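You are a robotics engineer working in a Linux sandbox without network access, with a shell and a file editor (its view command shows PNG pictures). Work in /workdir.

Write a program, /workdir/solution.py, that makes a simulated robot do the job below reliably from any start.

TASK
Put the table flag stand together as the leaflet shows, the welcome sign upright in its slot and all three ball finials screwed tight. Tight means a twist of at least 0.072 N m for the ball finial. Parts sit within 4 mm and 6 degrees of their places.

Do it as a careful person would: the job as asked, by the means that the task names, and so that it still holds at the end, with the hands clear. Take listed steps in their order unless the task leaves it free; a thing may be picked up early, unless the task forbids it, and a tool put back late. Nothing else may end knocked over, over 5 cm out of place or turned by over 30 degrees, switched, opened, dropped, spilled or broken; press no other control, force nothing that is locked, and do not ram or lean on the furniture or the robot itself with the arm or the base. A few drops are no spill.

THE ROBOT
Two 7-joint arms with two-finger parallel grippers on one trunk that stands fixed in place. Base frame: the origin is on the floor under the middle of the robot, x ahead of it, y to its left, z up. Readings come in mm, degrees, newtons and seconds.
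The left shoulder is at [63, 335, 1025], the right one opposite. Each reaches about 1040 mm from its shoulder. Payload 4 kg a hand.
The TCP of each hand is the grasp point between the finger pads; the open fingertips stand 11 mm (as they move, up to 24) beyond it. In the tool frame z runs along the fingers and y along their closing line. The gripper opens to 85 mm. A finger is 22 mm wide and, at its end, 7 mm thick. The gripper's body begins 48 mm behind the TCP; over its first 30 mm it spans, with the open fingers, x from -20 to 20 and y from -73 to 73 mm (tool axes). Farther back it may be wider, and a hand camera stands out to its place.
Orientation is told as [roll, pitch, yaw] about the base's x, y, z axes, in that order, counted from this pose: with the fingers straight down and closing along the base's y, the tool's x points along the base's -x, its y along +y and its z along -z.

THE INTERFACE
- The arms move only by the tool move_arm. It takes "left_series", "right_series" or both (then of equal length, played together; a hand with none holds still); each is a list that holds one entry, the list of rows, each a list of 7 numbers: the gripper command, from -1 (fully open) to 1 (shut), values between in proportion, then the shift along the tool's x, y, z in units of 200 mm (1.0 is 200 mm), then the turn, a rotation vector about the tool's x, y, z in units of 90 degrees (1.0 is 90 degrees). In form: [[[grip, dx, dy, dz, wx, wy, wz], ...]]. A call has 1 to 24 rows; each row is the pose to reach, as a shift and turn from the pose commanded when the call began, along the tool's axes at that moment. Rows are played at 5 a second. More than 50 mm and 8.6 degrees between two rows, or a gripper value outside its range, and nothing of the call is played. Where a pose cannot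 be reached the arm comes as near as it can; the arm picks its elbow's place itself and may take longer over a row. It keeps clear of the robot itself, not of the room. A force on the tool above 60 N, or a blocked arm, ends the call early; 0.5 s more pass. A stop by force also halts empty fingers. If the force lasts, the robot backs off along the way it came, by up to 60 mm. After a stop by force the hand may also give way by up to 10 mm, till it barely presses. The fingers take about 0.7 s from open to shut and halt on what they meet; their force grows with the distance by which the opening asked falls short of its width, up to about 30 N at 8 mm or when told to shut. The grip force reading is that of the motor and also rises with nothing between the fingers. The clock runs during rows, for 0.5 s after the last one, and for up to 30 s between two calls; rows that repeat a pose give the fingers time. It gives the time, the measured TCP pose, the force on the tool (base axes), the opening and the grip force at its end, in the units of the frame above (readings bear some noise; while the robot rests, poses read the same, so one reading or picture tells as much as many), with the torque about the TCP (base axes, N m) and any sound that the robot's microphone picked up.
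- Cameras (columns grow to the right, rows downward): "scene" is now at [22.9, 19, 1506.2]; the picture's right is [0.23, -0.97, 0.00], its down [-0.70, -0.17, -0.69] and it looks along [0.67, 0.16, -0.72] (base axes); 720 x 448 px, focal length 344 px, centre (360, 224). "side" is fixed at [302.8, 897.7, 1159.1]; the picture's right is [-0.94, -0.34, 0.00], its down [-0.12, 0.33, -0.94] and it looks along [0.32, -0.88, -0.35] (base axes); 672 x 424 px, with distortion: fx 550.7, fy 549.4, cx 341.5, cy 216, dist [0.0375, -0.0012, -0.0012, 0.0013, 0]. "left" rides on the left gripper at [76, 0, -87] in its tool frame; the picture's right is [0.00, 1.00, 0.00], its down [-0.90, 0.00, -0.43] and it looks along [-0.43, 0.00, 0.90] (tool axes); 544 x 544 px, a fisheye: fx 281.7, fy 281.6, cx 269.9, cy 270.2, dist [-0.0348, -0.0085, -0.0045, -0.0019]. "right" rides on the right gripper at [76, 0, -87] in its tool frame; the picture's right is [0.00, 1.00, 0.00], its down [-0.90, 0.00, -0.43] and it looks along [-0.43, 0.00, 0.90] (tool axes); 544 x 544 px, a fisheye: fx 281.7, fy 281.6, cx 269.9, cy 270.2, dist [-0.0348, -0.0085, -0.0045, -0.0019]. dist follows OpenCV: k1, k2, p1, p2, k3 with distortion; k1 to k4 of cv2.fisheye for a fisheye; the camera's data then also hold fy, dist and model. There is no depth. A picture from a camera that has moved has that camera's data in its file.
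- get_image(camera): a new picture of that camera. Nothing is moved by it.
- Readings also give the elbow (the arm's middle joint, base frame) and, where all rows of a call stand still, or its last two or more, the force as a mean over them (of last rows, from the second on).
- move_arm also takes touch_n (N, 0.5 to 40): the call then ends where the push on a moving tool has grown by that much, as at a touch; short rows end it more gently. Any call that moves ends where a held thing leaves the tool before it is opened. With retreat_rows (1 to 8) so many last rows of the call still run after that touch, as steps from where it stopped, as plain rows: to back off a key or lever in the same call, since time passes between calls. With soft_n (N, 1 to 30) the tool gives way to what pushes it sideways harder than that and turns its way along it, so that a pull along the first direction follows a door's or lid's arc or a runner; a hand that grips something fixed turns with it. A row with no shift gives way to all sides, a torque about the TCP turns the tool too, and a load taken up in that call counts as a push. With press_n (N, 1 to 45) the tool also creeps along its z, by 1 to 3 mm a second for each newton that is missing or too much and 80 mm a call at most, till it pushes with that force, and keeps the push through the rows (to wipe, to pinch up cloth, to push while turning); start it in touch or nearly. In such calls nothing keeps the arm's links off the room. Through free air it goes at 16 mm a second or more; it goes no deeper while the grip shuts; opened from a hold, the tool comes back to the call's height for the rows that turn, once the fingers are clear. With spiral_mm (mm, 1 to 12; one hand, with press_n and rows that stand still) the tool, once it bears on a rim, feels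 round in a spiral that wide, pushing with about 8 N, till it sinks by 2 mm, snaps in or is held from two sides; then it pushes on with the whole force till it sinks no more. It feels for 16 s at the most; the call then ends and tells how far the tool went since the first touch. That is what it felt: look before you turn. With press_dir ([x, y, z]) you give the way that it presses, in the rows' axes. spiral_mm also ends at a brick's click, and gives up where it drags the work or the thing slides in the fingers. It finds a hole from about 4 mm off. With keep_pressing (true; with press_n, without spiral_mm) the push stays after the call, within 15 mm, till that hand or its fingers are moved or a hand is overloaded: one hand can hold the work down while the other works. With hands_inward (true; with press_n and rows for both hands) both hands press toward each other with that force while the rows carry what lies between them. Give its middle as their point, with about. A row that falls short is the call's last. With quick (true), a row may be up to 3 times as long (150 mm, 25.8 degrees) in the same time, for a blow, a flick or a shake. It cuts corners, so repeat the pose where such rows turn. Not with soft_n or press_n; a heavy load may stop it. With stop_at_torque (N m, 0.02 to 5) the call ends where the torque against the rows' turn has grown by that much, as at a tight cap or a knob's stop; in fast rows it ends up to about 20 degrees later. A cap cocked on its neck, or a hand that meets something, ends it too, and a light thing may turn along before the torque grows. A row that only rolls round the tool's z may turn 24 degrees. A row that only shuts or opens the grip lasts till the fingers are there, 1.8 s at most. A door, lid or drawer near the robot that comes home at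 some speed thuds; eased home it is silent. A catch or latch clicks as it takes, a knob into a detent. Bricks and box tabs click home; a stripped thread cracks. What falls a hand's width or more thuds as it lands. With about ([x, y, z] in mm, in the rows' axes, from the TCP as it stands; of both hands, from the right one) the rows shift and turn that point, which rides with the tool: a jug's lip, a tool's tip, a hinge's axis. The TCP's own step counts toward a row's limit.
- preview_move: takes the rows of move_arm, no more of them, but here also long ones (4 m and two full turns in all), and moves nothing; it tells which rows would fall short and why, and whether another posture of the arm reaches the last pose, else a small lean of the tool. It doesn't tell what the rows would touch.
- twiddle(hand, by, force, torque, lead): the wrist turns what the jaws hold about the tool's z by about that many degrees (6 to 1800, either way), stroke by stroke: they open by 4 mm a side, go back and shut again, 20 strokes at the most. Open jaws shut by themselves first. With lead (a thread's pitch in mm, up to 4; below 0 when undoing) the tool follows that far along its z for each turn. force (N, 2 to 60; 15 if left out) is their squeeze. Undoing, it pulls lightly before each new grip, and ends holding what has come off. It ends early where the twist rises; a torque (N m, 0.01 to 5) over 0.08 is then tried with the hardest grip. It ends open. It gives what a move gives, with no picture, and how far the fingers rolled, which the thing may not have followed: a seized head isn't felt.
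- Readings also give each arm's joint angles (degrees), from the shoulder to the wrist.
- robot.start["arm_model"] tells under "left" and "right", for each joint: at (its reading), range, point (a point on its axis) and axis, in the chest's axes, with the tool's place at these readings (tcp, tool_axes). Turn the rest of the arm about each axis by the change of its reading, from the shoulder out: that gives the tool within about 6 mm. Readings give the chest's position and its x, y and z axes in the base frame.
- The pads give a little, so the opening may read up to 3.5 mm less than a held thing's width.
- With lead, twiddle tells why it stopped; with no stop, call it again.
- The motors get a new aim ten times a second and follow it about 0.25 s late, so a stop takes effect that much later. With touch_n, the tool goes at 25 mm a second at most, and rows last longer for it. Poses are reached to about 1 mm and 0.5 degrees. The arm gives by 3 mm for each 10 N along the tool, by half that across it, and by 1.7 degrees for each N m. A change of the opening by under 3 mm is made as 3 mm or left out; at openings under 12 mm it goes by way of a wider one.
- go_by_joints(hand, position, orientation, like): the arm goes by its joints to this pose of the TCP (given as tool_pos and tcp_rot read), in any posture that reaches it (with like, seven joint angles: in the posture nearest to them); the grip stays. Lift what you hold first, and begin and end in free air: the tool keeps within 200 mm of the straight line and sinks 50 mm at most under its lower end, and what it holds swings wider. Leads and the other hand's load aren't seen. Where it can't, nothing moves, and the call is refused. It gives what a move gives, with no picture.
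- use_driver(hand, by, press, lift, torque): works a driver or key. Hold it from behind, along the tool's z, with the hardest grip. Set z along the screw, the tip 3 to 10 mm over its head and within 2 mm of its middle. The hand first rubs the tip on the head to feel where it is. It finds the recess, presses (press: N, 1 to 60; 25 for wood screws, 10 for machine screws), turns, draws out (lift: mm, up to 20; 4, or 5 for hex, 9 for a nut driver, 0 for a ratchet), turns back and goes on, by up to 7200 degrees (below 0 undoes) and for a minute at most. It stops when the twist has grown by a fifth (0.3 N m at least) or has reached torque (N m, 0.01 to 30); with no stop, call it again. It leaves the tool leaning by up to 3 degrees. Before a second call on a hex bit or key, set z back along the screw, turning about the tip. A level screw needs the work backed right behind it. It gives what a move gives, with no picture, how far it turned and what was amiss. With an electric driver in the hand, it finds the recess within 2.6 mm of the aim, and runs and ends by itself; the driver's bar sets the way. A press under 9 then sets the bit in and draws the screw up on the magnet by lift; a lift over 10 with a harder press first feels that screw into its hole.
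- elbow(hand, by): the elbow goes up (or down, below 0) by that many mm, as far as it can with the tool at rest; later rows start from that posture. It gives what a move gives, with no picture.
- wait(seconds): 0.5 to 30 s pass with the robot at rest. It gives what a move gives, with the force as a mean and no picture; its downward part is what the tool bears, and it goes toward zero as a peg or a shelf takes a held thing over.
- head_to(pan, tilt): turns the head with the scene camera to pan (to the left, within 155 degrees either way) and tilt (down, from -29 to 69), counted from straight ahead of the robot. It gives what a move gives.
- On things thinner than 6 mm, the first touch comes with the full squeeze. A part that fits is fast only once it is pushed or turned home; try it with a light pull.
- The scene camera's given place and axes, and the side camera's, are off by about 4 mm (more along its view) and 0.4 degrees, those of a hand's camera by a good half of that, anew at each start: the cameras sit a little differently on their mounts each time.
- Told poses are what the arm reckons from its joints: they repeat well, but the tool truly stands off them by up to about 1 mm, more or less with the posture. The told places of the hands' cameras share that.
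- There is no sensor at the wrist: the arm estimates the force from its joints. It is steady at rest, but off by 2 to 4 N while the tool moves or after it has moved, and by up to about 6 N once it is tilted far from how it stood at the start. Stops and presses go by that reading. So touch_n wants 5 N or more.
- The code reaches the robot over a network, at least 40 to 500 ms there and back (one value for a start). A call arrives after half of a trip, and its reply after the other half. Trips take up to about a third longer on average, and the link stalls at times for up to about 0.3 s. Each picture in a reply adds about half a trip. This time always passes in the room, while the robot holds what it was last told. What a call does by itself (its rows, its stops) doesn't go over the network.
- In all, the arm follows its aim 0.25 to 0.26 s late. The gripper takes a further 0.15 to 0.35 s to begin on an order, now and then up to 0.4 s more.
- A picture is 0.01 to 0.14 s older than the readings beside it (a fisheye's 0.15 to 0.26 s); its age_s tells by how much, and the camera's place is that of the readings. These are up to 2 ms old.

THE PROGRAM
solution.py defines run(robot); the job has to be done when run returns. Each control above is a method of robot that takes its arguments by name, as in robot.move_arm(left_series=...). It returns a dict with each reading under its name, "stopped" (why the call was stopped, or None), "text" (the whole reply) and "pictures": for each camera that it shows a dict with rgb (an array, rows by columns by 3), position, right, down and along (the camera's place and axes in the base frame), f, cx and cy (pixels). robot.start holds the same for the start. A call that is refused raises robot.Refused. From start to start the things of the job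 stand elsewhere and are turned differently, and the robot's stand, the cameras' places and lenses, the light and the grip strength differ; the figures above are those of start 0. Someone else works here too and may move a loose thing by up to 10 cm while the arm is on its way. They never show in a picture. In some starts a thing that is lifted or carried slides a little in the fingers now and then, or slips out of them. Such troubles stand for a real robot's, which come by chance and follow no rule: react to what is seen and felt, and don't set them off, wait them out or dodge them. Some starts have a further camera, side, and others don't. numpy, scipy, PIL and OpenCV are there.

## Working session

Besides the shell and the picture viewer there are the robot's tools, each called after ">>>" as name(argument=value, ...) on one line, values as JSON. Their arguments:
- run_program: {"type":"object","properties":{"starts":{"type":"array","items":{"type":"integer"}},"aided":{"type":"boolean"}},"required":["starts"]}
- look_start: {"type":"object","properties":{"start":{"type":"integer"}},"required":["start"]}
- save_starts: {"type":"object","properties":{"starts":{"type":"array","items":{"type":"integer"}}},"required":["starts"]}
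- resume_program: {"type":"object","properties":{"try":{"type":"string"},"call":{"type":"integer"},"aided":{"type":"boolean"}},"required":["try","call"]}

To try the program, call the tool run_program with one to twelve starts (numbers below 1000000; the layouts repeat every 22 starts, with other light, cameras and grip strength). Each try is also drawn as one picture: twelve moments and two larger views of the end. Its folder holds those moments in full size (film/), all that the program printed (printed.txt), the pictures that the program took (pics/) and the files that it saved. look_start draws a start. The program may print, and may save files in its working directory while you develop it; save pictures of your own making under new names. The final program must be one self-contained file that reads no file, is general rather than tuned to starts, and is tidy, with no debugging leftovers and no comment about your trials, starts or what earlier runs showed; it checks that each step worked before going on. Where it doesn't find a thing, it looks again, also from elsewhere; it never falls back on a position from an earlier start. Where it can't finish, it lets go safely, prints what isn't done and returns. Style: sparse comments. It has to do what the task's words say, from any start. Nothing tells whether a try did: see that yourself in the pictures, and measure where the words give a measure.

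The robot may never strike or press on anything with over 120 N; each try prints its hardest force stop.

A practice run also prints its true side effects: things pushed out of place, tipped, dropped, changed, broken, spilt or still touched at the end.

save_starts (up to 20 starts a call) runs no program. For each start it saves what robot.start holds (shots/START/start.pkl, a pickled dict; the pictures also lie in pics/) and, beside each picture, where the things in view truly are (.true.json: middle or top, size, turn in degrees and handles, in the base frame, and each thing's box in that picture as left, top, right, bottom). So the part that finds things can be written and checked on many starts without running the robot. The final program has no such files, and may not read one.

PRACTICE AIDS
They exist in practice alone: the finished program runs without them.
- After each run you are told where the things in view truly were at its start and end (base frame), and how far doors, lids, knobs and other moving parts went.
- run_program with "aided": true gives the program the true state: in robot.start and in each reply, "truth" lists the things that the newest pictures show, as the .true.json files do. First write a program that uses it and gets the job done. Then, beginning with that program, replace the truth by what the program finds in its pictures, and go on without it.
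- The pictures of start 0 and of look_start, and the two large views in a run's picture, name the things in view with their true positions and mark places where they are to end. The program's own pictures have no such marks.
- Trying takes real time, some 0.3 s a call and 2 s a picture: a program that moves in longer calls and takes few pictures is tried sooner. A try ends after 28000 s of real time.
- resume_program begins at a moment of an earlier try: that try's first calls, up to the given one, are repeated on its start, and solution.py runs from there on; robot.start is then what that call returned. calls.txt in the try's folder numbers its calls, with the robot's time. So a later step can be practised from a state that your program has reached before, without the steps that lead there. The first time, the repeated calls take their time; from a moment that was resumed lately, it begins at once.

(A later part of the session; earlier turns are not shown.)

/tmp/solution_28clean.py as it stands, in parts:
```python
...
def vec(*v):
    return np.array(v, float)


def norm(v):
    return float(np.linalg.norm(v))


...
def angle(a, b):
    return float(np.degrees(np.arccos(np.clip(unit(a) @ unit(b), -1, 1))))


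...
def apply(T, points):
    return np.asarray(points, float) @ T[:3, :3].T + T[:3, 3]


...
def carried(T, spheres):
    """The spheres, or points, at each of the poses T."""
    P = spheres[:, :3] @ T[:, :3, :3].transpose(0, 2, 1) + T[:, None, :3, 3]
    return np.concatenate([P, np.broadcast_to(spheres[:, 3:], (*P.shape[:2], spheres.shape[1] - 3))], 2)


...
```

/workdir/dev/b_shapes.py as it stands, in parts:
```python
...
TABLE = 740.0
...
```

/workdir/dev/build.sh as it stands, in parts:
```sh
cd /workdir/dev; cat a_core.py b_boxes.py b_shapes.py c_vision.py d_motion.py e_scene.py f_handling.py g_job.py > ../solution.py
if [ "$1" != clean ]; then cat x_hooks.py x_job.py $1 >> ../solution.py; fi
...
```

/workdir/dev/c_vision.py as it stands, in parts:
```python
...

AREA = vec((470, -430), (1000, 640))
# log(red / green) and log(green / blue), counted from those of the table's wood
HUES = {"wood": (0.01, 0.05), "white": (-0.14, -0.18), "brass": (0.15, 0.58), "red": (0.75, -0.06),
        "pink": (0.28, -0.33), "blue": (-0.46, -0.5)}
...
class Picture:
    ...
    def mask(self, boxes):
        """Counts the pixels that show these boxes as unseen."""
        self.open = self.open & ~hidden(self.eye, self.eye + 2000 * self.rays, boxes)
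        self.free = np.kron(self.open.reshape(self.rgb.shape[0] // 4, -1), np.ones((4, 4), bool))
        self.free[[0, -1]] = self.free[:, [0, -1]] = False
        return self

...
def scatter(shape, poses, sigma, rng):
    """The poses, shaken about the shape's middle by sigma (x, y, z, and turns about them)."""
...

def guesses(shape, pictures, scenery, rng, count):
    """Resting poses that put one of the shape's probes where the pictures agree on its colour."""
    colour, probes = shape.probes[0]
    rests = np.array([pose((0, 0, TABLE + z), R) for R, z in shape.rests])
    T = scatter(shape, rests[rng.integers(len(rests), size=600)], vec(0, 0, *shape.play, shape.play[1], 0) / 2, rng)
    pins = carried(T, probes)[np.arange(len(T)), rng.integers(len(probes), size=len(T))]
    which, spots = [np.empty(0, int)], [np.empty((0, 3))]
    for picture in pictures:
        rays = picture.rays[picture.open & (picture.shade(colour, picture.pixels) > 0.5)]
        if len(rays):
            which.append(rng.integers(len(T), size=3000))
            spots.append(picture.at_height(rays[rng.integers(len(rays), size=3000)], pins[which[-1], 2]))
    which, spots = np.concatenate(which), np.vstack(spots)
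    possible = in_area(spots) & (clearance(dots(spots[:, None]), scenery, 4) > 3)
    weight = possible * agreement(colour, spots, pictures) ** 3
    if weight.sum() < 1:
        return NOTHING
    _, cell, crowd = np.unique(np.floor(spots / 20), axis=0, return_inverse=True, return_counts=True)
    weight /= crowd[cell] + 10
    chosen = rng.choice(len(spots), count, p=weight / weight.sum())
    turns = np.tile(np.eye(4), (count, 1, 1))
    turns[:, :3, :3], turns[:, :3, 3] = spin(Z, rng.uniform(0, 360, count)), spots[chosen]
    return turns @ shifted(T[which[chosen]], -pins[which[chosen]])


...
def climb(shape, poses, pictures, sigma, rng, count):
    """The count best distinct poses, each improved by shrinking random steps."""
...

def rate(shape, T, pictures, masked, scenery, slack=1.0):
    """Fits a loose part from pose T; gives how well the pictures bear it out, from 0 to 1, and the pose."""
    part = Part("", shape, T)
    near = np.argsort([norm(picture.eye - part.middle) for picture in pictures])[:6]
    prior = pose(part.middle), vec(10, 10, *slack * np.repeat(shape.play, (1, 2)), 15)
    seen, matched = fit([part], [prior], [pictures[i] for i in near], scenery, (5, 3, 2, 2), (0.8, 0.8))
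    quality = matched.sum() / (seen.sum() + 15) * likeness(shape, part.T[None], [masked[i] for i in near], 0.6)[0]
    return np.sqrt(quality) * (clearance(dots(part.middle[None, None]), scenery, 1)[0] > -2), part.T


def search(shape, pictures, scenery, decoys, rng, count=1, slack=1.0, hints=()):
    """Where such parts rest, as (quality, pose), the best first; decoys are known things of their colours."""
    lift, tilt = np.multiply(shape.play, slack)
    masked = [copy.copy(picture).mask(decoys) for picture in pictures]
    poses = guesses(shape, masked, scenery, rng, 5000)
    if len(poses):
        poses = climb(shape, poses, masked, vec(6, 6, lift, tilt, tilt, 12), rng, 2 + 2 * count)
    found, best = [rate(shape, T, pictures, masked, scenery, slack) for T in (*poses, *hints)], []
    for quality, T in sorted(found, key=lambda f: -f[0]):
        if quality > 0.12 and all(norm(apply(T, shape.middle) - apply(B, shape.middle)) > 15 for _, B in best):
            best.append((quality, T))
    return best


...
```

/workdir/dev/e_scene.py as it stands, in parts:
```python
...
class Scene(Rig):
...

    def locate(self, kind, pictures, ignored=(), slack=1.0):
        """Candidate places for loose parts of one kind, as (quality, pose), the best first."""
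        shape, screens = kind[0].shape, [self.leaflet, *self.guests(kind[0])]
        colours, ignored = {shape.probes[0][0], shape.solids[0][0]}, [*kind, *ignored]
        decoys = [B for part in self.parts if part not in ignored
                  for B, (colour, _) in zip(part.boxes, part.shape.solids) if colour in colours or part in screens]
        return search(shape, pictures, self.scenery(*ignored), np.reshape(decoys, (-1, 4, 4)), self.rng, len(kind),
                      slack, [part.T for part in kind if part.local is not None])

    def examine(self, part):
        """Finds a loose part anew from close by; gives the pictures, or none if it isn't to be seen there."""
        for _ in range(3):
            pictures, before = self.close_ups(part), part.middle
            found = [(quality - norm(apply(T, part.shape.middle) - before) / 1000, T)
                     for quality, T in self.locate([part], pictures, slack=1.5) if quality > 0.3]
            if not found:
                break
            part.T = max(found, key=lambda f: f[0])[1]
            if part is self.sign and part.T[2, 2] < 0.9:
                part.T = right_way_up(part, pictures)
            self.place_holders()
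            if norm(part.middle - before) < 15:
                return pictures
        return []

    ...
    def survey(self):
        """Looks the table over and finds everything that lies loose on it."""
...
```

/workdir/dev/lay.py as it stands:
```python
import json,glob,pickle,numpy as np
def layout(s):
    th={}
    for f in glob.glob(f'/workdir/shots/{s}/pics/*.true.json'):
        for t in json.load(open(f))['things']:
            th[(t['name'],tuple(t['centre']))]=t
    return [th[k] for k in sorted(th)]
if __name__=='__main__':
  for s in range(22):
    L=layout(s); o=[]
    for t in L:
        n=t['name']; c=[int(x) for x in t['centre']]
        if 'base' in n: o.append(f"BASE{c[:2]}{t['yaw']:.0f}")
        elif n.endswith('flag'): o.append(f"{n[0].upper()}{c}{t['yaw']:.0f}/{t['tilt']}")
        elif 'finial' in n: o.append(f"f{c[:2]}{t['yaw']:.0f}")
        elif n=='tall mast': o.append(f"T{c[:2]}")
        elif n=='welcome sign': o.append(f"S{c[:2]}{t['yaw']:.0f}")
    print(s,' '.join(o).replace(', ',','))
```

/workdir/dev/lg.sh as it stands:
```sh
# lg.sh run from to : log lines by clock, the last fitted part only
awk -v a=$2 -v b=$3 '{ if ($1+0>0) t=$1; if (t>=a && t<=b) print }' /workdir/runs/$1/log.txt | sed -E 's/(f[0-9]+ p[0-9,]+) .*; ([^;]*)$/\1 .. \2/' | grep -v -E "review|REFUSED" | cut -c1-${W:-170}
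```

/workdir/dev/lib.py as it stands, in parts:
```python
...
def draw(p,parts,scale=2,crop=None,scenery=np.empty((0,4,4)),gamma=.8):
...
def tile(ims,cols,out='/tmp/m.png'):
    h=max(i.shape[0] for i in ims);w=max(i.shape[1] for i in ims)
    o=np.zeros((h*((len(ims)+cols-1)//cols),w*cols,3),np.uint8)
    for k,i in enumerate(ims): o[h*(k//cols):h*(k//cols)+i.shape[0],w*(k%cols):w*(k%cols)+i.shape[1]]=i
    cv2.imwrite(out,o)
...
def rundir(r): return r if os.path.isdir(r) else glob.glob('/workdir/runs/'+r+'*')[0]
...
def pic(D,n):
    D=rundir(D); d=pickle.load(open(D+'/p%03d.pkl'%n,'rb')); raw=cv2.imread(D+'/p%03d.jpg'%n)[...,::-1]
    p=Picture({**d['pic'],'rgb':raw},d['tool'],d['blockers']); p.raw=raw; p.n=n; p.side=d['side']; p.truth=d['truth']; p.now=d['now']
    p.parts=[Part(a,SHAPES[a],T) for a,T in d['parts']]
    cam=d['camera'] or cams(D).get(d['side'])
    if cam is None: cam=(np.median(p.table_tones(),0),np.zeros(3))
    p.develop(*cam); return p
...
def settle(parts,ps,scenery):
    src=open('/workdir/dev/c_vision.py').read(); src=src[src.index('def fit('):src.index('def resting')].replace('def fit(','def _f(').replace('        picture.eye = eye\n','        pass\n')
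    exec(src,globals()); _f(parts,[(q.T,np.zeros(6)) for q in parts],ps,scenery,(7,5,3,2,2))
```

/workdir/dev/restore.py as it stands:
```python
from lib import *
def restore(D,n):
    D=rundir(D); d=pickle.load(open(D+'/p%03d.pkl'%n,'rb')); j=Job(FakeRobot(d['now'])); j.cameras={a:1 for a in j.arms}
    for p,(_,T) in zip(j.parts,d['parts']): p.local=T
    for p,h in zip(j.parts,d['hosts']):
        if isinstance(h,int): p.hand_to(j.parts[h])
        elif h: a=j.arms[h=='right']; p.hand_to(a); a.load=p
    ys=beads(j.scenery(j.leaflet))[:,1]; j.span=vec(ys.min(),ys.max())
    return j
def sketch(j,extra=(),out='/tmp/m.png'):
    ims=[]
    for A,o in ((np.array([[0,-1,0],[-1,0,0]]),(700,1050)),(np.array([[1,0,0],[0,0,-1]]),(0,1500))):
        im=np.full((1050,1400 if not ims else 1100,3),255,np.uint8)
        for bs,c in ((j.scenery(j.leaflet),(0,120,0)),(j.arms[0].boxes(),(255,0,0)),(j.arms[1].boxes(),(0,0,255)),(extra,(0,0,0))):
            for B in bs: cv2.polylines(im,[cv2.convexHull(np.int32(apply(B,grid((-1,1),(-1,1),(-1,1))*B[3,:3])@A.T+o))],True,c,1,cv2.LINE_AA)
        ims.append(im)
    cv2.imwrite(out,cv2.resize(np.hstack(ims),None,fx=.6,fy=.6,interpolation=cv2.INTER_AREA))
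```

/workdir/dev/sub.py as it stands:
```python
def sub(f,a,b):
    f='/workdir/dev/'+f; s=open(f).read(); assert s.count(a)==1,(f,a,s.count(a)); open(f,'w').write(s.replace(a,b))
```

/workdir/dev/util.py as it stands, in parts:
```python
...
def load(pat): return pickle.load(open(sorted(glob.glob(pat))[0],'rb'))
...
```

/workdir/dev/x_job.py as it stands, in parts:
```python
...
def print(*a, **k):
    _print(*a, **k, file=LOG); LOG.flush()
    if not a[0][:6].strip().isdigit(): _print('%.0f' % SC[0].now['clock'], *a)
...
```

>>> resume_program(try="035_start82", call=1061, aided=true)

```text
start 82: the program ran to its end; ended at 2840 s after 365 calls; force stops 0; side effects: none; picture: runs/037_start82/film.png
truly, at the start (base frame, mm): flag stand base middle [707.0, 31.0, 755.0], turned -89.0 degrees; short mast middle [564.0, 261.0, 816.0], turned -14.0 degrees; pink flag middle [799.0, -126.0, 767.0], turned 98.0 degrees; tall mast middle [700.0, 227.0, 833.0], turned -14.0 degrees; red flag middle [513.0, 64.0, 767.0], turned 100.0 degrees; short mast middle [632.0, 244.0, 816.0], turned -14.0 degrees; white flag middle [578.0, -119.0, 751.0], turned -134.0 degrees; welcome sign middle [615.0, 4.0, 766.0], turned -91.0 degrees; ball finial middle [620.0, 137.0, 749.0], turned -68.0 degrees; ball finial middle [786.0, -11.0, 749.0], turned 165.0 degrees; ball finial middle [539.0, -48.0, 749.0], turned -161.0 degrees; mast holder middle [632.0, 244.0, 754.0], turned -104.0 degrees; sign holder middle [615.0, 4.0, 748.0], turned -91.0 degrees; flag holder middle [630.0, -235.0, 761.0], turned -112.0 degrees
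truly, at the end (base frame, mm): flag stand base middle [707.0, 31.0, 755.0], turned -89.0 degrees; short mast middle [721.0, 121.0, 818.0], turned 7.0 degrees; pink flag middle [747.0, 96.0, 851.0], turned -44.0 degrees; tall mast middle [626.0, 18.0, 776.0], turned 40.0 degrees; red flag middle [738.0, 5.0, 774.0], turned -43.0 degrees; short mast middle [634.0, -18.0, 758.0], turned -154.0 degrees; white flag middle [814.0, -42.0, 744.0], turned -54.0 degrees; welcome sign middle [682.0, 30.0, 766.0], turned -89.0 degrees; ball finial middle [581.0, 154.0, 749.0], turned 119.0 degrees; ball finial middle [784.0, 6.0, 749.0], turned 163.0 degrees; ball finial middle [660.0, -19.0, 749.0], turned 20.0 degrees; sign holder middle [616.0, 4.0, 748.0], turned -93.0 degrees; flag holder middle [630.0, -235.0, 761.0], turned -112.0 degrees; mast holder middle [649.0, 241.0, 754.0], turned -105.0 degrees; leaflet middle [958.0, -79.0, 873.0], turned -83.0 degrees
2825 Could not set a mast: the short mast isn't to be found
2840 stopped early
2840 cpu 51 pictures 88
```

```bash
cd /workdir/dev; export OMP_NUM_THREADS=1; W=170 sh lg.sh 037_start82 2000 2900 | head -30; python - <<'E'
from lib import *
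D=rundir('037_start82')
for n in (1,2):
    d=pickle.load(open(D+'/p%03d.pkl'%n,'rb'))
    print(n,'%.0f'%d['now']['clock'],[(t['name'][:7],t['centre'],t['tilt']) for t in d['truth'] ])
E
 W=170 sh lg.sh 036_start78 2147 2260
```

```text
  2115 examine base True p2 [706.8  31.  755.3] err [-0.2 -0.   0.3] yaw -89/-89 tilt 0/0
  2115 presence ball finial 0.08 [1, 2]
  2145 examine ball finial True p6 [580.1 154.3 750.2] err [-0.9  0.3  1.2] yaw -150/119 tilt 88/88
  2145  inspect f1 p1,2 .. welcom 15/30 7/21 d[-0.6  0.3  0.2] err [-0.6  1.1  0.2] yaw -89/-89 tilt 3/3
  2145 presence welcome sign 0.28 [1, 2]
  2145  inspect f3 p1,2 .. ball f 3/43 1/37 d[0.4 0.6 0.3] err [-60.4  26.7 180.5] tilt 1/88
  2145 presence tall mast 0.00 [1, 2]
  2163  inspect f5 p7,8 .. ball f 2/39 2/33 d[ 0.  -1.7 -0.1] err [-60.1  24.5 180.2] tilt 1/88
  2163 presence tall mast 0.00 [7, 8]
  2163 lose tall mast
  2163  inspect f6 p1,2 .. pink f 82/112 105/155 d[ 1.   2.6 -0.1] err [-1.1  1.   0.1] yaw -44/-44 tilt 1/2
  2163  inspect f7 p1,2 .. ball f 1/34 0/25 d[-0.1 -0.   0.1] err [ 62.1 -39.6 145. ] tilt 0/88
  2163 presence short mast 0.00 [1, 2]
  2193  inspect f8 p9,10 .. ball f 3/39 2/38 d[ 0.5  1.4 -0.1] err [ 62.9 -38.1 144.8] tilt 0/88
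  2193 presence short mast 0.00 [9, 10]
  2193 lose short mast
  2193 STEP ['set a mast', 'set a mast'] cpu 10
  2193 survey 
  2340 examine short mast False p28 [667.1  -3.5 746.1] err [ 33.1  14.5 -11.9] yaw -16/-154 tilt 104/86
  2378 examine red flag False p30 [700.6  47.3 774.9] err [-37.4  42.3   0.9] yaw 116/-43 tilt 13/90
  2411 examine ball finial True p34 [658.6 -17.9 748.6] err [-1.4  1.1 -0.4] yaw 106/20 tilt 86/88
  2411  survey ['short mast', 'red flag']
  2411 survey 
  2551 examine short mast False p52 [658.6 -27.9 746.8] err [ 24.6  -9.9 -11.2] yaw -53/-154 tilt 100/86
  2609 examine short mast False p58 [659.6 -55.4 744. ] err [ 25.6 -37.4 -14. ] yaw 21/-154 tilt 87/86
  2657 examine ball finial True p62 [658.6 -17.8 748.3] err [-1.4  1.2 -0.7] yaw 106/20 tilt 83/88
  2657  survey ['short mast']
  2657 survey 
  2778 examine short mast False p78 [634.   29.3 754.2] err [-0.  47.3 -3.8] yaw -41/-154 tilt 100/86
  2816 examine short mast False p84 [608.   44.3 749.4] err [-26.   62.3  -8.6] yaw 102/-154 tilt 89/86
1 2110 [('flag st', [707.0, 31.0, 755.0], 0), ('short m', [721.0, 121.0, 818.0], 0), ('pink fl', [747.0, 96.0, 851.0], 2), ('tall ma', [626.0, 18.0, 776.0], 104), ('red fla', [738.0, 5.0, 774.0], 90), ('short m', [634.0, -18.0, 758.0], 86), ('white f', [814.0, -42.0, 744.0], 90), ('welcome', [682.0, 30.0, 766.0], 3), ('ball fi', [581.0, 154.0, 749.0], 88), ('ball fi', [784.0, 6.0, 749.0], 88), ('ball fi', [660.0, -19.0, 749.0], 88), ('sign ho', [616.0, 4.0, 748.0], 0), ('mast ho', [649.0, 241.0, 754.0], 0), ('flag ho', [630.0, -235.0, 761.0], 0), ('leaflet', [958.0, -79.0, 873.0], 0)]
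2 2115 [('flag st', [707.0, 31.0, 755.0], 0), ('short m', [721.0, 121.0, 818.0], 0), ('pink fl', [747.0, 96.0, 851.0], 2), ('tall ma', [626.0, 18.0, 776.0], 104), ('red fla', [738.0, 5.0, 774.0], 90), ('short m', [634.0, -18.0, 758.0], 86), ('white f', [814.0, -42.0, 744.0], 90), ('welcome', [682.0, 30.0, 766.0], 3), ('ball fi', [581.0, 154.0, 749.0], 88), ('ball fi', [784.0, 6.0, 749.0], 88), ('ball fi', [660.0, -19.0, 749.0], 88), ('mast ho', [649.0, 241.0, 754.0], 0), ('sign ho', [616.0, 4.0, 748.0], 0), ('leaflet', [958.0, -79.0, 873.0], 0), ('flag ho', [630.0, -235.0, 761.0], 0)]
  2147 examine ball finial True p20 [642.7 152.6 749. ] err [-0.3  0.6  0. ] yaw -176/94 tilt 90/88
  2147 set_aside ball finial
  2147 pick ball finial left w30 slew 15 lean 22 [640.9 154.4 767.8]
  2170  close_in left open 30.7 off [ 0.4 -0.1 -0.3] F [-1.8, 0.3, 0.2] | f6 p21 ball f 32/44 d[ 1.  -0.3 -0. ] err [0.7 0.3 0. ] yaw -176/94 tilt 90/88
  2173  fit_load f7 p22 ball f 30/45 d[ 1.  -0.4 -0.2] err [-0.4  0.3 -0.5] tilt 92/88
  2184  carry True lean 22
  2190  set_aside True
  2207 examine ball finial True p24 [546.6 126.3 749.3] err [-0.4  0.3  0.3] yaw -117/152 tilt 90/88
  2207 pick ball finial left w18 slew 0 lean 30 [551.7 138.2 767.9]
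  2221  close_in left open 17.3 off [-0.4 -0.7 -0.3] F [1.3, -0.5, 0.9] | f8 p25 ball f 24/43 d[ 0.4 -0.5 -0. ] err [ 0.  -0.2  0.3] yaw -117/152 tilt 90/88
  2224  fit_load f9 p26 ball f 30/48 d[ 0.2  0.3 -0.8] err [0.5 0.5 0.2] tilt 88/88
  2237  carry True lean 58
  2244  fit_load f10 p27,28 .. ball f 29/47 12/17 d[ 0.3 -0.   0.3] err [ 0.  -0.4  0.7] tilt 1/0
  2249  fit_load f11 p29,30 .. ball f 27/47 10/17 d[ 0.3  0.2 -0.2] err [1.  0.5 0.1] tilt 1/1
  2249  offset [ 0.6 -0.3  0.5]
  2257  offset [ 0.3 -0.2  0.4]
  2257  confirm f12 p31,32 .. ball f 31/42 20/38 d[-0.8 -0.8  0.3] err [ 1.2 -0.1  0.2] tilt 0/0
  2257 STEP ['screw a finial tight'] cpu 23
  2257  screwing_plan ('right', array([ 18. ,  95.4, -54.6]), array([678. , -99.7, 810.7]), 'lean 80')
```

```bash
cd /workdir; for d in runs/0[2-3][0-9]_*; do [ -f $d/printed.txt ] && grep -H "left the tool" $d/printed.txt | sed -E 's/runs.//; s/.printed.txt//; s/: the held.*//'; done | cut -c1-120; ls -d runs/02[3-9]* runs/03[0-5]* | wc -l; cat dev/x_drop.py
```

```text
021_start37:w 0 0 touch False dz 2.6 open 0.0 1.6 [0.1, -1.5, 8.9] stopped in row 3 (right hand)
021_start37:w 0 45 touch True dz 17.0 open 0.0 0.0 [-3.0, -0.3, 7.5] stopped in row 3 (right hand)
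028_start52:1869 Could not put a finial on: stopped (left hand)
031_start55:639 Could not set a mast: stopped (left hand)
031_start59:568 Could not bring the pink flag forward: stopped (left hand)
033_start4:332 Could not put the sign in its slot: stopped (right hand)
033_start9:405 Could not put the sign in its slot: stopped (left hand)
034_start0:297 Could not put the sign in its slot: stopped (left hand)
035_start75:1908 Could not put a finial on: stopped in row 6 (left hand)
035_start82:246 Could not put the sign in its slot: stopped in row 6 (right hand)
035_start82:1542 Could not put a finial on: stopped in row 6 (left hand)
035_start83:1048 Could not put the red flag on: stopped (right hand)
035_start85:232 Could not bring the ball finial forward: stopped in row 6 (left hand)
57

_insert = Handler.insert
def insert(s, arm, goal):
    part = arm.load
    if part is s.sign and not hasattr(s, 'dropped'):
        s.dropped = 1
        ghost = Part('', SIGN, turned(part.T, rot(part.T[:3, 0], 30 * np.sign(np.sin(s.now['clock'] * 77))), part.middle))
        s.put_down(arm, Goal(None, *s.free_spots(ghost), 15))
        s.lose(part); log('DROPPED'); return
    _insert(s, arm, goal)
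    if part is s.sign: raise Enough
Handler.insert = insert
Job.gather = lambda s, p: s.gathered.add(p)
```

```bash
cd /workdir; W=200 sh dev/lg.sh 031_start55 600 800 | head -30; echo; W=200 sh dev/lg.sh 035_start83 1020 1180 | head -20; echo; W=200 sh dev/lg.sh 028_start52 1835 1900 | head
```

```text
   607 examine tall mast True p57 [757.1 342.8 832.7] err [ 0.1 -0.2 -0.3] yaw 3/-11 tilt 0/0
   607 pick tall mast left w12 slew 0 lean 45 [747.6 339.7 814.7]
   626  close_in left open 12.0 off [ 0.2  0.6 -0.7] F [0.8, -1.7, -1.2] | f20 p58 tall m 89/116 d[ 0.8 -0.   0. ] err [ 0.9 -0.3 -0.3] yaw 3/-11 tilt 0/0
   630  fit_load f21 p59 tall m 53/80 d[0.8 0.5 0.1] err [ 1.3  1.  -0. ] tilt 0/0
   633   ! go_by_joints {'heard': 'thud'} 
Could not set a mast: stopped (left hand): the held thing left the tool; the commanded pose is now the measured one
   639 lose tall mast
   670 examine base True p61 [750.   96.8 753.7] err [ 1.   0.8 -1.3] yaw -85/-85 tilt 0/0
   670  inspect f22 p60,61 .. welcom 28/36 12/38 d[ 1.7  0.2 -0.5] err [ 1.1  0.8 -0.5] yaw -85/95 tilt 5/6
   670  inspect f23 p60,61 .. short  7/32 38/67 d[-1.4 -0.8 -0.2] err [ 0.7  0.2 -0.7] tilt 0/0
   670  inspect f24 p60,61 .. short  33/52 35/50 d[ 0.4  0.5 -0.5] err [ 1.6  0.7 -1. ] tilt 1/0
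   670 STEP ['set a mast'] cpu 46
   670 survey 
   766  survey []

  1035  close_in right open 54.9 off [ 0.  -0.1  1.4] F [0.4, 0.5, 2.0] | f38 p110 red fl 116/174 d[ 0.1  0.2 -0. ] err [-0.3 -0.2  0.4] yaw -118/-118 tilt 90/90
  1038  fit_load f39 p111 red fl 140/191 d[-0.6 -1.2 -0.8] err [-0.8 -0.3 -1. ] yaw -118/-118 tilt 90/90
Could not put the red flag on: stopped (right hand): the held thing left the tool; the commanded pose is now the measured one
  1048 lose red flag
  1069 examine base True p113 [721.1 114.1 754.9] err [ 1.1  1.1 -0.1] yaw -85/-85 tilt 0/0
  1069  inspect f40 p112,113 .. welcom 12/30 16/30 d[-0.2 -0.5 -0.1] err [ 0.4  0.4 -0.1] yaw -85/-85 tilt 0/0
  1069 presence welcome sign 0.46 [112, 113]
  1069  inspect f41 p112,113 .. tall m 20/55 58/92 d[-0.1 -0.7 -0. ] err [-0.1  0.3 -0. ] tilt 0/0
  1069  inspect f42 p112,113 .. pink f 71/120 47/79 d[-0.9 -0.3 -0.1] err [-0.1 -0.4  0.1] yaw -39/-39 tilt 1/2
  1069  inspect f43 p112,113 .. white  59/104 78/154 d[ 0.4  0.2 -0.2] err [-0.5 -0.1  0.2] yaw -10/-10 tilt 0/0
  1069 STEP ['put the red flag on'] cpu 71
  1069 survey 

  1844 examine ball finial True p200 [633.8 122.9 749.1] err [-0.2  0.9  0.1] yaw 13/13 tilt 88/88
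  1844 pick ball finial left w18 slew 0 lean 28 [621.3 121.3 768.1]
  1860  close_in left open 17.2 off [-0.4 -0.3  0.6] F [0.3, 1.8, 0.7] | f115 p201 ball f 26/45 d[ 0.2 -0.4  0.1] err [0.1 0.5 0.2] yaw 13/13 tilt 88/88
  1863  fit_load f116 p202 ball f 32/44 d[-0.  -0.4 -3.2] err [-0.4 -0.5 -2.6] tilt 79/88
Could not put a finial on: stopped (left hand): the held thing left the tool; the commanded pose is now the measured one
  1869 lose ball finial
  1886 examine base True p204 [752.8  41.9 755.1] err [-0.2 -1.1  0.1] yaw -100/-101 tilt 0/0
  1886  inspect f117 p203,204 .. welcom 11/32 22/35 d[-0.1  0.3 -0.2] err [-0.5 -1.2 -0.2] yaw 79/-100 tilt 0/0
  1886 presence welcome sign 0.46 [203, 204]
  1886  inspect f118 p203,204 .. ball f 24/45 16/32 d[-0.4  0.  -0.3] err [-0.5 -0.6 -0.4] tilt 0/0
```

```bash
cd /workdir; W=200 sh dev/lg.sh 031_start55 766 900 | head -14; echo;  W=200 sh dev/lg.sh 031_start59 520 600 | head -20; cat runs/031_start59/printed.txt | cut -c1-150; cat dev/sim.py | head -80
```

```text
   766  survey []
   818 examine tall mast True p77 [831.5  69.1 745.1] err [ 1.5 -0.9 -1.9] yaw -91/27 tilt 92/92
Could not set a mast: there is no grasp for the tall mast
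   833 examine base True p79 [749.8  96.6 754.9] err [ 0.8  0.6 -0.1] yaw -85/-85 tilt 0/0
   833  inspect f25 p78,79 .. welcom 25/38 6/38 d[ 1.2 -0.4 -0.1] err [ 0.4  0.  -0.1] yaw -85/95 tilt 4/6
   833  inspect f26 p78,79 .. short  10/42 38/64 d[-0.2 -0.1  0.1] err [ 0.8  0.4 -0.4] tilt 0/0
   833  inspect f27 p78,79 .. short  23/34 48/83 d[-0.1  0.2  0.4] err [ 0.9  0.8 -0.1] tilt 1/0
   833 STEP ['set a mast'] cpu 61
   845 examine tall mast True p81 [832.2  67.8 744.2] err [ 2.2 -2.2 -2.8] yaw -19/27 tilt 92/92
Could not set a mast: there is no grasp for the tall mast
   845 survey 

   541 examine pink flag True p56 [776.1 -36.3 753.3] err [ 0.1 -0.3  0.3] yaw 146/146 tilt 91/91
   541 presence short mast 0.47 [55, 56]
   541 set_aside pink flag
   541 pick pink flag left w55 slew 0 lean 21 [784.2 -41.5 771.2]
   562  close_in left open 54.8 off [-1.1  0.  -0.5] F [-0.4, -2.1, -0.3] | f10 p57 pink f 150/189 d[ 0.5  0.5 -0.1] err [0.5 0.2 0.2] yaw 146/146 tilt 91/91
   565  fit_load f11 p58 pink f 123/179 d[-0.8 -0.2 -1.1] err [ 0.3  0.2 -0.4] yaw 145/146 tilt 92/92
Could not bring the pink flag forward: stopped (left hand): the held thing left the tool; the commanded pose is now the measured one
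   568 lose pink flag
   588 examine base True p60 [745.7 138.6 756.2] err [0.7 0.6 1.2] yaw -84/-84 tilt 0/0
   588  inspect f12 p59,60 .. welcom 21/32 18/31 d[ 0.2 -0.6  0.1] err [ 1.3 -0.4  0.1] yaw 96/-84 tilt 0/0
   588 STEP ['bring the red flag forward'] cpu 52
   588 STEP ['bring the white flag forward'] cpu 54
   588 STEP ['bring the ball finial forward'] cpu 55
   588 STEP ['bring the ball finial forward'] cpu 56
   588 STEP ['bring the ball finial forward'] cpu 56
   588 STEP ['set a mast', 'set a mast', 'set a mast'] cpu 57
163 Could not bring the pink flag forward: the fingers closed to 58 mm
231 Could not bring the pink flag forward: the fingers closed to 59 mm
311 Could not bring the pink flag forward: the fingers closed to 58 mm
568 Could not bring the pink flag forward: stopped (left hand): the held thing left the tool; the commanded pose is now the measured one
1062 Could not put the pink flag on: there is no grasp for the pink flag
1112 Could not put the pink flag on: there is no grasp for the pink flag
1263 Could not put the pink flag on: there is no grasp for the pink flag
1288 stopped early
1288 cpu 114 pictures 140
# crude offline stand-in: python sim.py layout [base=dx,dy,yaw] [drop=name]
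from lib import *
from lay import layout
RAW=START['pictures']['left']
COL={k:v for k,v in dict(wood=(0,0,0),white=(-.14,-.18,.1),brass=(.15,.58,-.3),red=(.75,-.06,-1),pink=(.28,-.33,-.5),blue=(-.46,-.5,-.7),dark=(-.14,-.18,-1.6),board=(.01,.08,.25),peg=(.01,.05,-.4)).items()}
def colour(n):
    a,b,l=COL[n]; g=np.log(130)+l; return np.exp([g+a+.17,g,g-b-.24])-6
def world(s):
    out=[]
    for t in layout(s):
        n=t['name'].replace('flag stand ',''); c=vec(*t['centre']); R=rot(Z,t['yaw'])
        if n not in SHAPES: continue
        sh=SHAPES[n]
        if n=='leaflet': T=pose(c-R@vec(0,67,0),R); T[2,3]=740
        else:
            if n.endswith('flag'): R=R@rot(Y,4.7*(80<t['tilt']<100 and c[2]<746))@rot(X,t['tilt'])
            if 'finial' in n: R=R@rot(Z,180)@rot(Y,88)
            if n=='mast holder': R=R@rot(Z,90)
            T=pose(c-R@sh.middle,R)
            if n.endswith('flag') and c[2]<746: T[2,3]=747
        out.append(Part(n,sh,T))
    names=[p.name for p in out]
    if 'leaflet' not in names: out.append(Part('leaflet',LEAFLET,pose((890,30,740),rot(Z,-90))))
    if 'mast holder' not in names:
        f=np.array([p.T[:3,3] for p in out if p.name.endswith('mast')]); out.append(Part('mast holder',MAST_HOLDER,pose((*f.mean(0)[:2],740),frame(Z,f[0]-f[1]))))
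    return out
def cloud(sh,memo={}):
    if id(sh) not in memo:
        r=np.random.default_rng(0); o=[]
        for _,V in sh.solids:
            a,b,c=V[r.integers(len(V),size=(3,2500))]; t,u=r.random((2,2500,1)); o+=[V,a+t*(b-a),a+t*(b-a)+u*(c-a-t*(b-a))]
        memo[id(sh)]=np.vstack(o)
    return memo[id(sh)]
class Hand:
    def __init__(s,side):
        s.side=side; s.chain=Chain(START['arm_model'][side],vec(*START['chest position'])); s.q=vec(*START[side+'_joint angles']); s.opening=85.; s.held=None; s.mode=None
    @property
    def T(s): p,R=s.chain.forward(s.q[None])[:2]; return pose(p[0],R[0])
class Sim:
    class Refused(Exception): pass
    def __init__(s,n,opts):
        s.parts=world(n); s.hands={k:Hand(k) for k in HANDS}; s.clock=0; s.opts=opts; s.base=s.named('base')[0]; s.rng=np.random.default_rng(n)
        s.err={k:s.rng.normal(0,.7,3) for k in HANDS}; s.tight={}
        s.start={**START,**s.reply()}; s.cam=None
    def named(s,n): return [p for p in s.parts if n in p.name]
    def reply(s,stopped=None):
        r=dict(clock=s.clock,stopped=stopped)
        for k,h in s.hands.items():
            T=h.T; r.update({k+'_tool_pos':list(T[:3,3]),k+'_tcp_rot':list(Rotation.from_matrix(T[:3,:3]@DOWN).as_euler('xyz',degrees=True)),k+'_joint angles':list(h.q),k+'_opening':h.opening,k+'_wrist_force':[0,0,0],k+'_torque':[0,0,0],k+'_finger_force':0})
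        return r
    def wait(s,seconds): s.clock+=seconds+.5; return s.reply()
    def go_by_joints(s,hand,position,orientation,like):
        h=s.hands[hand]; s.clock+=1.5+np.abs(h.q-like).max()/25; h.q=vec(*like)
        if h.mode in('mast','screw','engaged'): print('SIM: travels while holding',h.mode)
        if 'base' in s.opts and norm(h.T[:3,3]-s.base.T[:3,3])<float(s.opts.get('near',200)):
            d=eval(s.opts.pop('base')); s.base.T=shifted(turned(s.base.T,rot(Z,d[2]),s.base.T[:3,3]),(*d[:2],0)); print('SIM: base moved')
        if h.mode=='load' and s.opts.get('drop','?') in h.held.name and h.T[0,3]>600:
            s.opts.pop('drop'); s.release(h); h.opening=0; print('SIM: dropped'); return s.reply('the held thing left the tool')
        return s.reply()
    def seats(s,p):
        B=s.base; masts=[m for m in s.named(' mast') if m.host is B]
        if 'sign' in p.name: return [(B,SLOT-8*Z,8,1.5)]
        if 'mast' in p.name: return [(B,h-21*Z,21,1.2) for h in HOLES]
        if 'flag' in p.name: return [(m,(top_of(m)-SLEEVE)*Z,62,2) for m in masts]
        return [(m,(top_of(m)-2)*Z,2,2) for m in masts]
    def seat(s,p):
        for host,at,depth,tol in s.seats(p):
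            d=apply(inv(host.T),p.T[:3,3])-at
            if norm(d[:2])<8 and d[2]<depth and abs(p.T[2,2])>.9: return host,at,d[2],(norm(d[:2])<tol or d[2]<depth-4),depth
    def contact(s,h):
        if h.mode!='load': return False
        p=h.held; q=s.seat(p)
        if q and q[3] and 'finial' in p.name and q[2]<.3:
            p.host=q[0]; p.local=pose(q[1],frame(Z,q[0].T[:3,:3].T@p.T[:3,0])); h.mode='engaged'; h.z=h.T[2,3]; return False
        if q: return q[2]<-.2 or not q[3]
        return apply(p.T,p.shape.corners)[:,2].min()<739.5
    def release(s,h):
        p=h.held
        if h.mode=='load':
            q=s.seat(p); p.hand_to(None)
```

```bash
cd /workdir/dev; export OMP_NUM_THREADS=1; python - <<'E'
from sub import sub
sub('c_vision.py','''def guesses(shape, pictures, scenery, rng, count):''','''def guesses(shape, play, pictures, scenery, rng, count):''')
sub('c_vision.py','''    T = scatter(shape, rests[rng.integers(len(rests), size=600)], vec(0, 0, *shape.play, shape.play[1], 0) / 2, rng)
''','''    T = scatter(shape, rests[rng.integers(len(rests), size=600)], vec(0, 0, *play, play[1], 0) / 2, rng)
    T[:, 2, 3] += 2 * np.maximum(0, TABLE - 3 - carried(T, shape.corners)[..., 2].min(1))
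''')
sub('c_vision.py','''def rate(shape, T, pictures, masked, scenery, slack=1.0):''','''def rate(shape, T, play, pictures, masked, scenery):''')
sub('c_vision.py','''vec(10, 10, *slack * np.repeat(shape.play, (1, 2)), 15)''','''vec(10, 10, *play, play[1], 15)''')
sub('c_vision.py','''def search(shape, pictures, scenery, decoys, rng, count=1, slack=1.0, hints=()):
    """Where such parts rest, as (quality, pose), the best first; decoys are known things of their colours."""
    lift, tilt = np.multiply(shape.play, slack)
    masked = [copy.copy(picture).mask(decoys) for picture in pictures]
    poses = guesses(shape, masked, scenery, rng, 5000)
    if len(poses):
        poses = climb(shape, poses, masked, vec(6, 6, lift, tilt, tilt, 12), rng, 2 + 2 * count)
    found, best = [rate(shape, T, pictures, masked, scenery, slack) for T in (*poses, *hints)], []
    for quality, T in sorted(found, key=lambda f: -f[0]):
        if quality > 0.12 and all(norm(apply(T, shape.middle) - apply(B, shape.middle)) > 15 for _, B in best):
            best.append((quality, T))
    return best
''','''def search(shape, pictures, scenery, decoys, rng, count, sure, slack, hints):
    """Where such parts rest, as (quality, pose), the best first; decoys are known things of their colours.

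    Unless count of them reach the quality sure, loose parts are also sought leaning or lying on other things.
    """
    masked, found = [copy.copy(picture).mask(decoys) for picture in pictures], []
    for play, weight in [(np.multiply(shape.play, slack), 1.0)] + [(FALLEN, 0.9)] * bool(shape.grasps):
        poses = guesses(shape, play / slack, masked, scenery, rng, 5000)
        if len(poses):
            poses = climb(shape, poses, masked, np.minimum(vec(6, 6, *play, play[1], 12), 12), rng, 2 + 2 * count)
        rated = [rate(shape, T, play, pictures, masked, scenery) for T in (*poses, *hints)]
        ranked, found = sorted(found + [(weight * quality, T) for quality, T in rated], key=lambda f: -f[0]), []
        for quality, T in ranked:
            if quality > 0.12 and all(norm(apply(T, shape.middle) - apply(B, shape.middle)) > 15 for _, B in found):
                found.append((quality, T))
        if sum(quality > sure for quality, _ in found) >= count:
            break
    return found
''')
sub('c_vision.py','''AREA = vec((470, -430), (1000, 640))
''','''AREA = vec((470, -430), (1000, 640))
FALLEN = vec(40, 40)  # the play of a part that has fallen onto other things
''')
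sub('e_scene.py','''    def locate(self, kind, pictures, ignored=(), slack=1.0):''','''    def locate(self, kind, pictures, ignored=(), sure=0.4, slack=1.0):''')
sub('e_scene.py','''                      slack, [part.T for''','''                      sure, slack, [part.T for''')
sub('e_scene.py','''self.locate([part], pictures, slack=1.5) if''','''self.locate([part], pictures, sure=0.55, slack=1.5) if''')
E
cat > t_tmp.py <<'E'
from restore import *
D=rundir('037_start82')
def show(j,part,f,truth):
    for q,T in f[:3]:
        c=apply(T,part.shape.middle); ts=[t for t in truth if t['name']==part.name]
        t=min(ts,key=lambda t:norm(c-t['centre'])); print('   q %.2f'%q,c,'err',c-t['centre'],'tilt %.0f/%s'%(angle(T[:3,2],Z),t['tilt']))
for n,k in ((28,'masts[2]'),(52,'masts[2]'),(58,'masts[2]'),(78,'masts[2]'),(84,'masts[2]'),(84,'masts[0]'),(30,'flags[1]')):
    j=restore(D,n); part=eval('j.'+k); 
    if part.host: part=j.masts[1]
    ps=[pic(D,n-1),pic(D,n)]; t0=time.time()
    f=j.locate([part],ps,sure=.55,slack=1.5); print(n,k,'%.1f s'%(time.time()-t0)); show(j,part,f,ps[0].truth+ps[1].truth)
j=restore(D,11); ps=[pic(D,n) for n in range(11,23)]; truth=sum((p.truth for p in ps),[])
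j.overview=lambda:ps; j.examine=lambda p:(print('examine',p.name,p.middle),True)[1]; t0=time.time(); j.survey(); print(time.time()-t0)
for p in j.pieces:
    if not p.host: print(p.name); p.local is not None and show(j,p,[(0,p.T)],truth)
tile([draw(pic(D,n),[p for p in j.pieces if p.local is not None],1) for n in (27,28,29,30)],2)
E
python t_tmp.py
```

```text
28 masts[2] 0.5 s
   q 0.47 [646.23  15.73 777.21] err [12.23 33.73 19.21] tilt 75/86
   q 0.44 [660.83  10.68 781.69] err [26.83 28.68 23.69] tilt 107/86
   q 0.29 [656.84 -18.89 749.01] err [22.84 -0.89 -8.99] tilt 97/86
52 masts[2] 0.5 s
   q 0.38 [646.36  13.25 781.04] err [12.36 31.25 23.04] tilt 104/86
   q 0.35 [661.09   8.74 785.04] err [27.09 26.74 27.04] tilt 105/86
   q 0.34 [658.76 -10.09 743.24] err [ 24.76   7.91 -14.76] tilt 102/86
58 masts[2] 0.5 s
   q 0.59 [609.34  22.09 772.52] err [-24.66  40.09  14.52] tilt 104/86
   q 0.43 [649.45  12.23 781.55] err [15.45 30.23 23.55] tilt 77/86
   q 0.31 [666.65   6.77 787.94] err [32.65 24.77 29.94] tilt 89/86
78 masts[2] 0.5 s
   q 0.51 [633.57 -18.17 758.11] err [-0.43 -0.17  0.11] tilt 85/86
   q 0.50 [609.25  23.   773.88] err [-24.75  41.    15.88] tilt 105/86
   q 0.37 [631.58  17.05 746.03] err [ -2.42  35.05 -11.97] tilt 94/86
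84 masts[2] 0.5 s
   q 0.56 [606.82  23.25 772.25] err [-27.18  41.25  14.25] tilt 104/86
   q 0.48 [623.57  19.96 772.73] err [-10.43  37.96  14.73] tilt 99/86
   q 0.34 [655.33  11.95 782.02] err [21.33 29.95 24.02] tilt 101/86
84 masts[0] 0.5 s
   q 0.56 [632.61  16.46 779.42] err [ 6.61 -1.54  3.42] tilt 104/104
   q 0.47 [644.49 -30.63 751.02] err [ 18.49 -48.63 -24.98] tilt 80/104
   q 0.37 [634.69 -18.27 753.39] err [  8.69 -36.27 -22.61] tilt 85/104
30 flags[1] 0.5 s
   q 0.32 [735.1    4.02 775.58] err [-2.9  -0.98  1.58] tilt 109/90
   q 0.20 [702.74  50.54 774.23] err [-35.26  45.54   0.23] tilt 4/90
8.73227572441101
tall mast
   q 0.00 [624.95  -3.14 749.48] err [ -1.05 -21.14 -26.52] tilt 89/104
short mast
   q 0.00 [642.26  14.45 780.27] err [ 8.26 32.45 22.27] tilt 77/86
red flag
   q 0.00 [737.36   5.58 772.95] err [-0.64  0.58 -1.05] tilt 90/90
white flag
   q 0.00 [813.58 -41.64 744.08] err [-0.42  0.36  0.08] tilt 90/90
ball finial
   q 0.00 [580.61 154.16 750.08] err [-0.39  0.16  1.08] tilt 88/88
ball finial
   q 0.00 [660.41 -16.45 748.72] err [ 0.41  2.55 -0.28] tilt 87/88
ball finial
```

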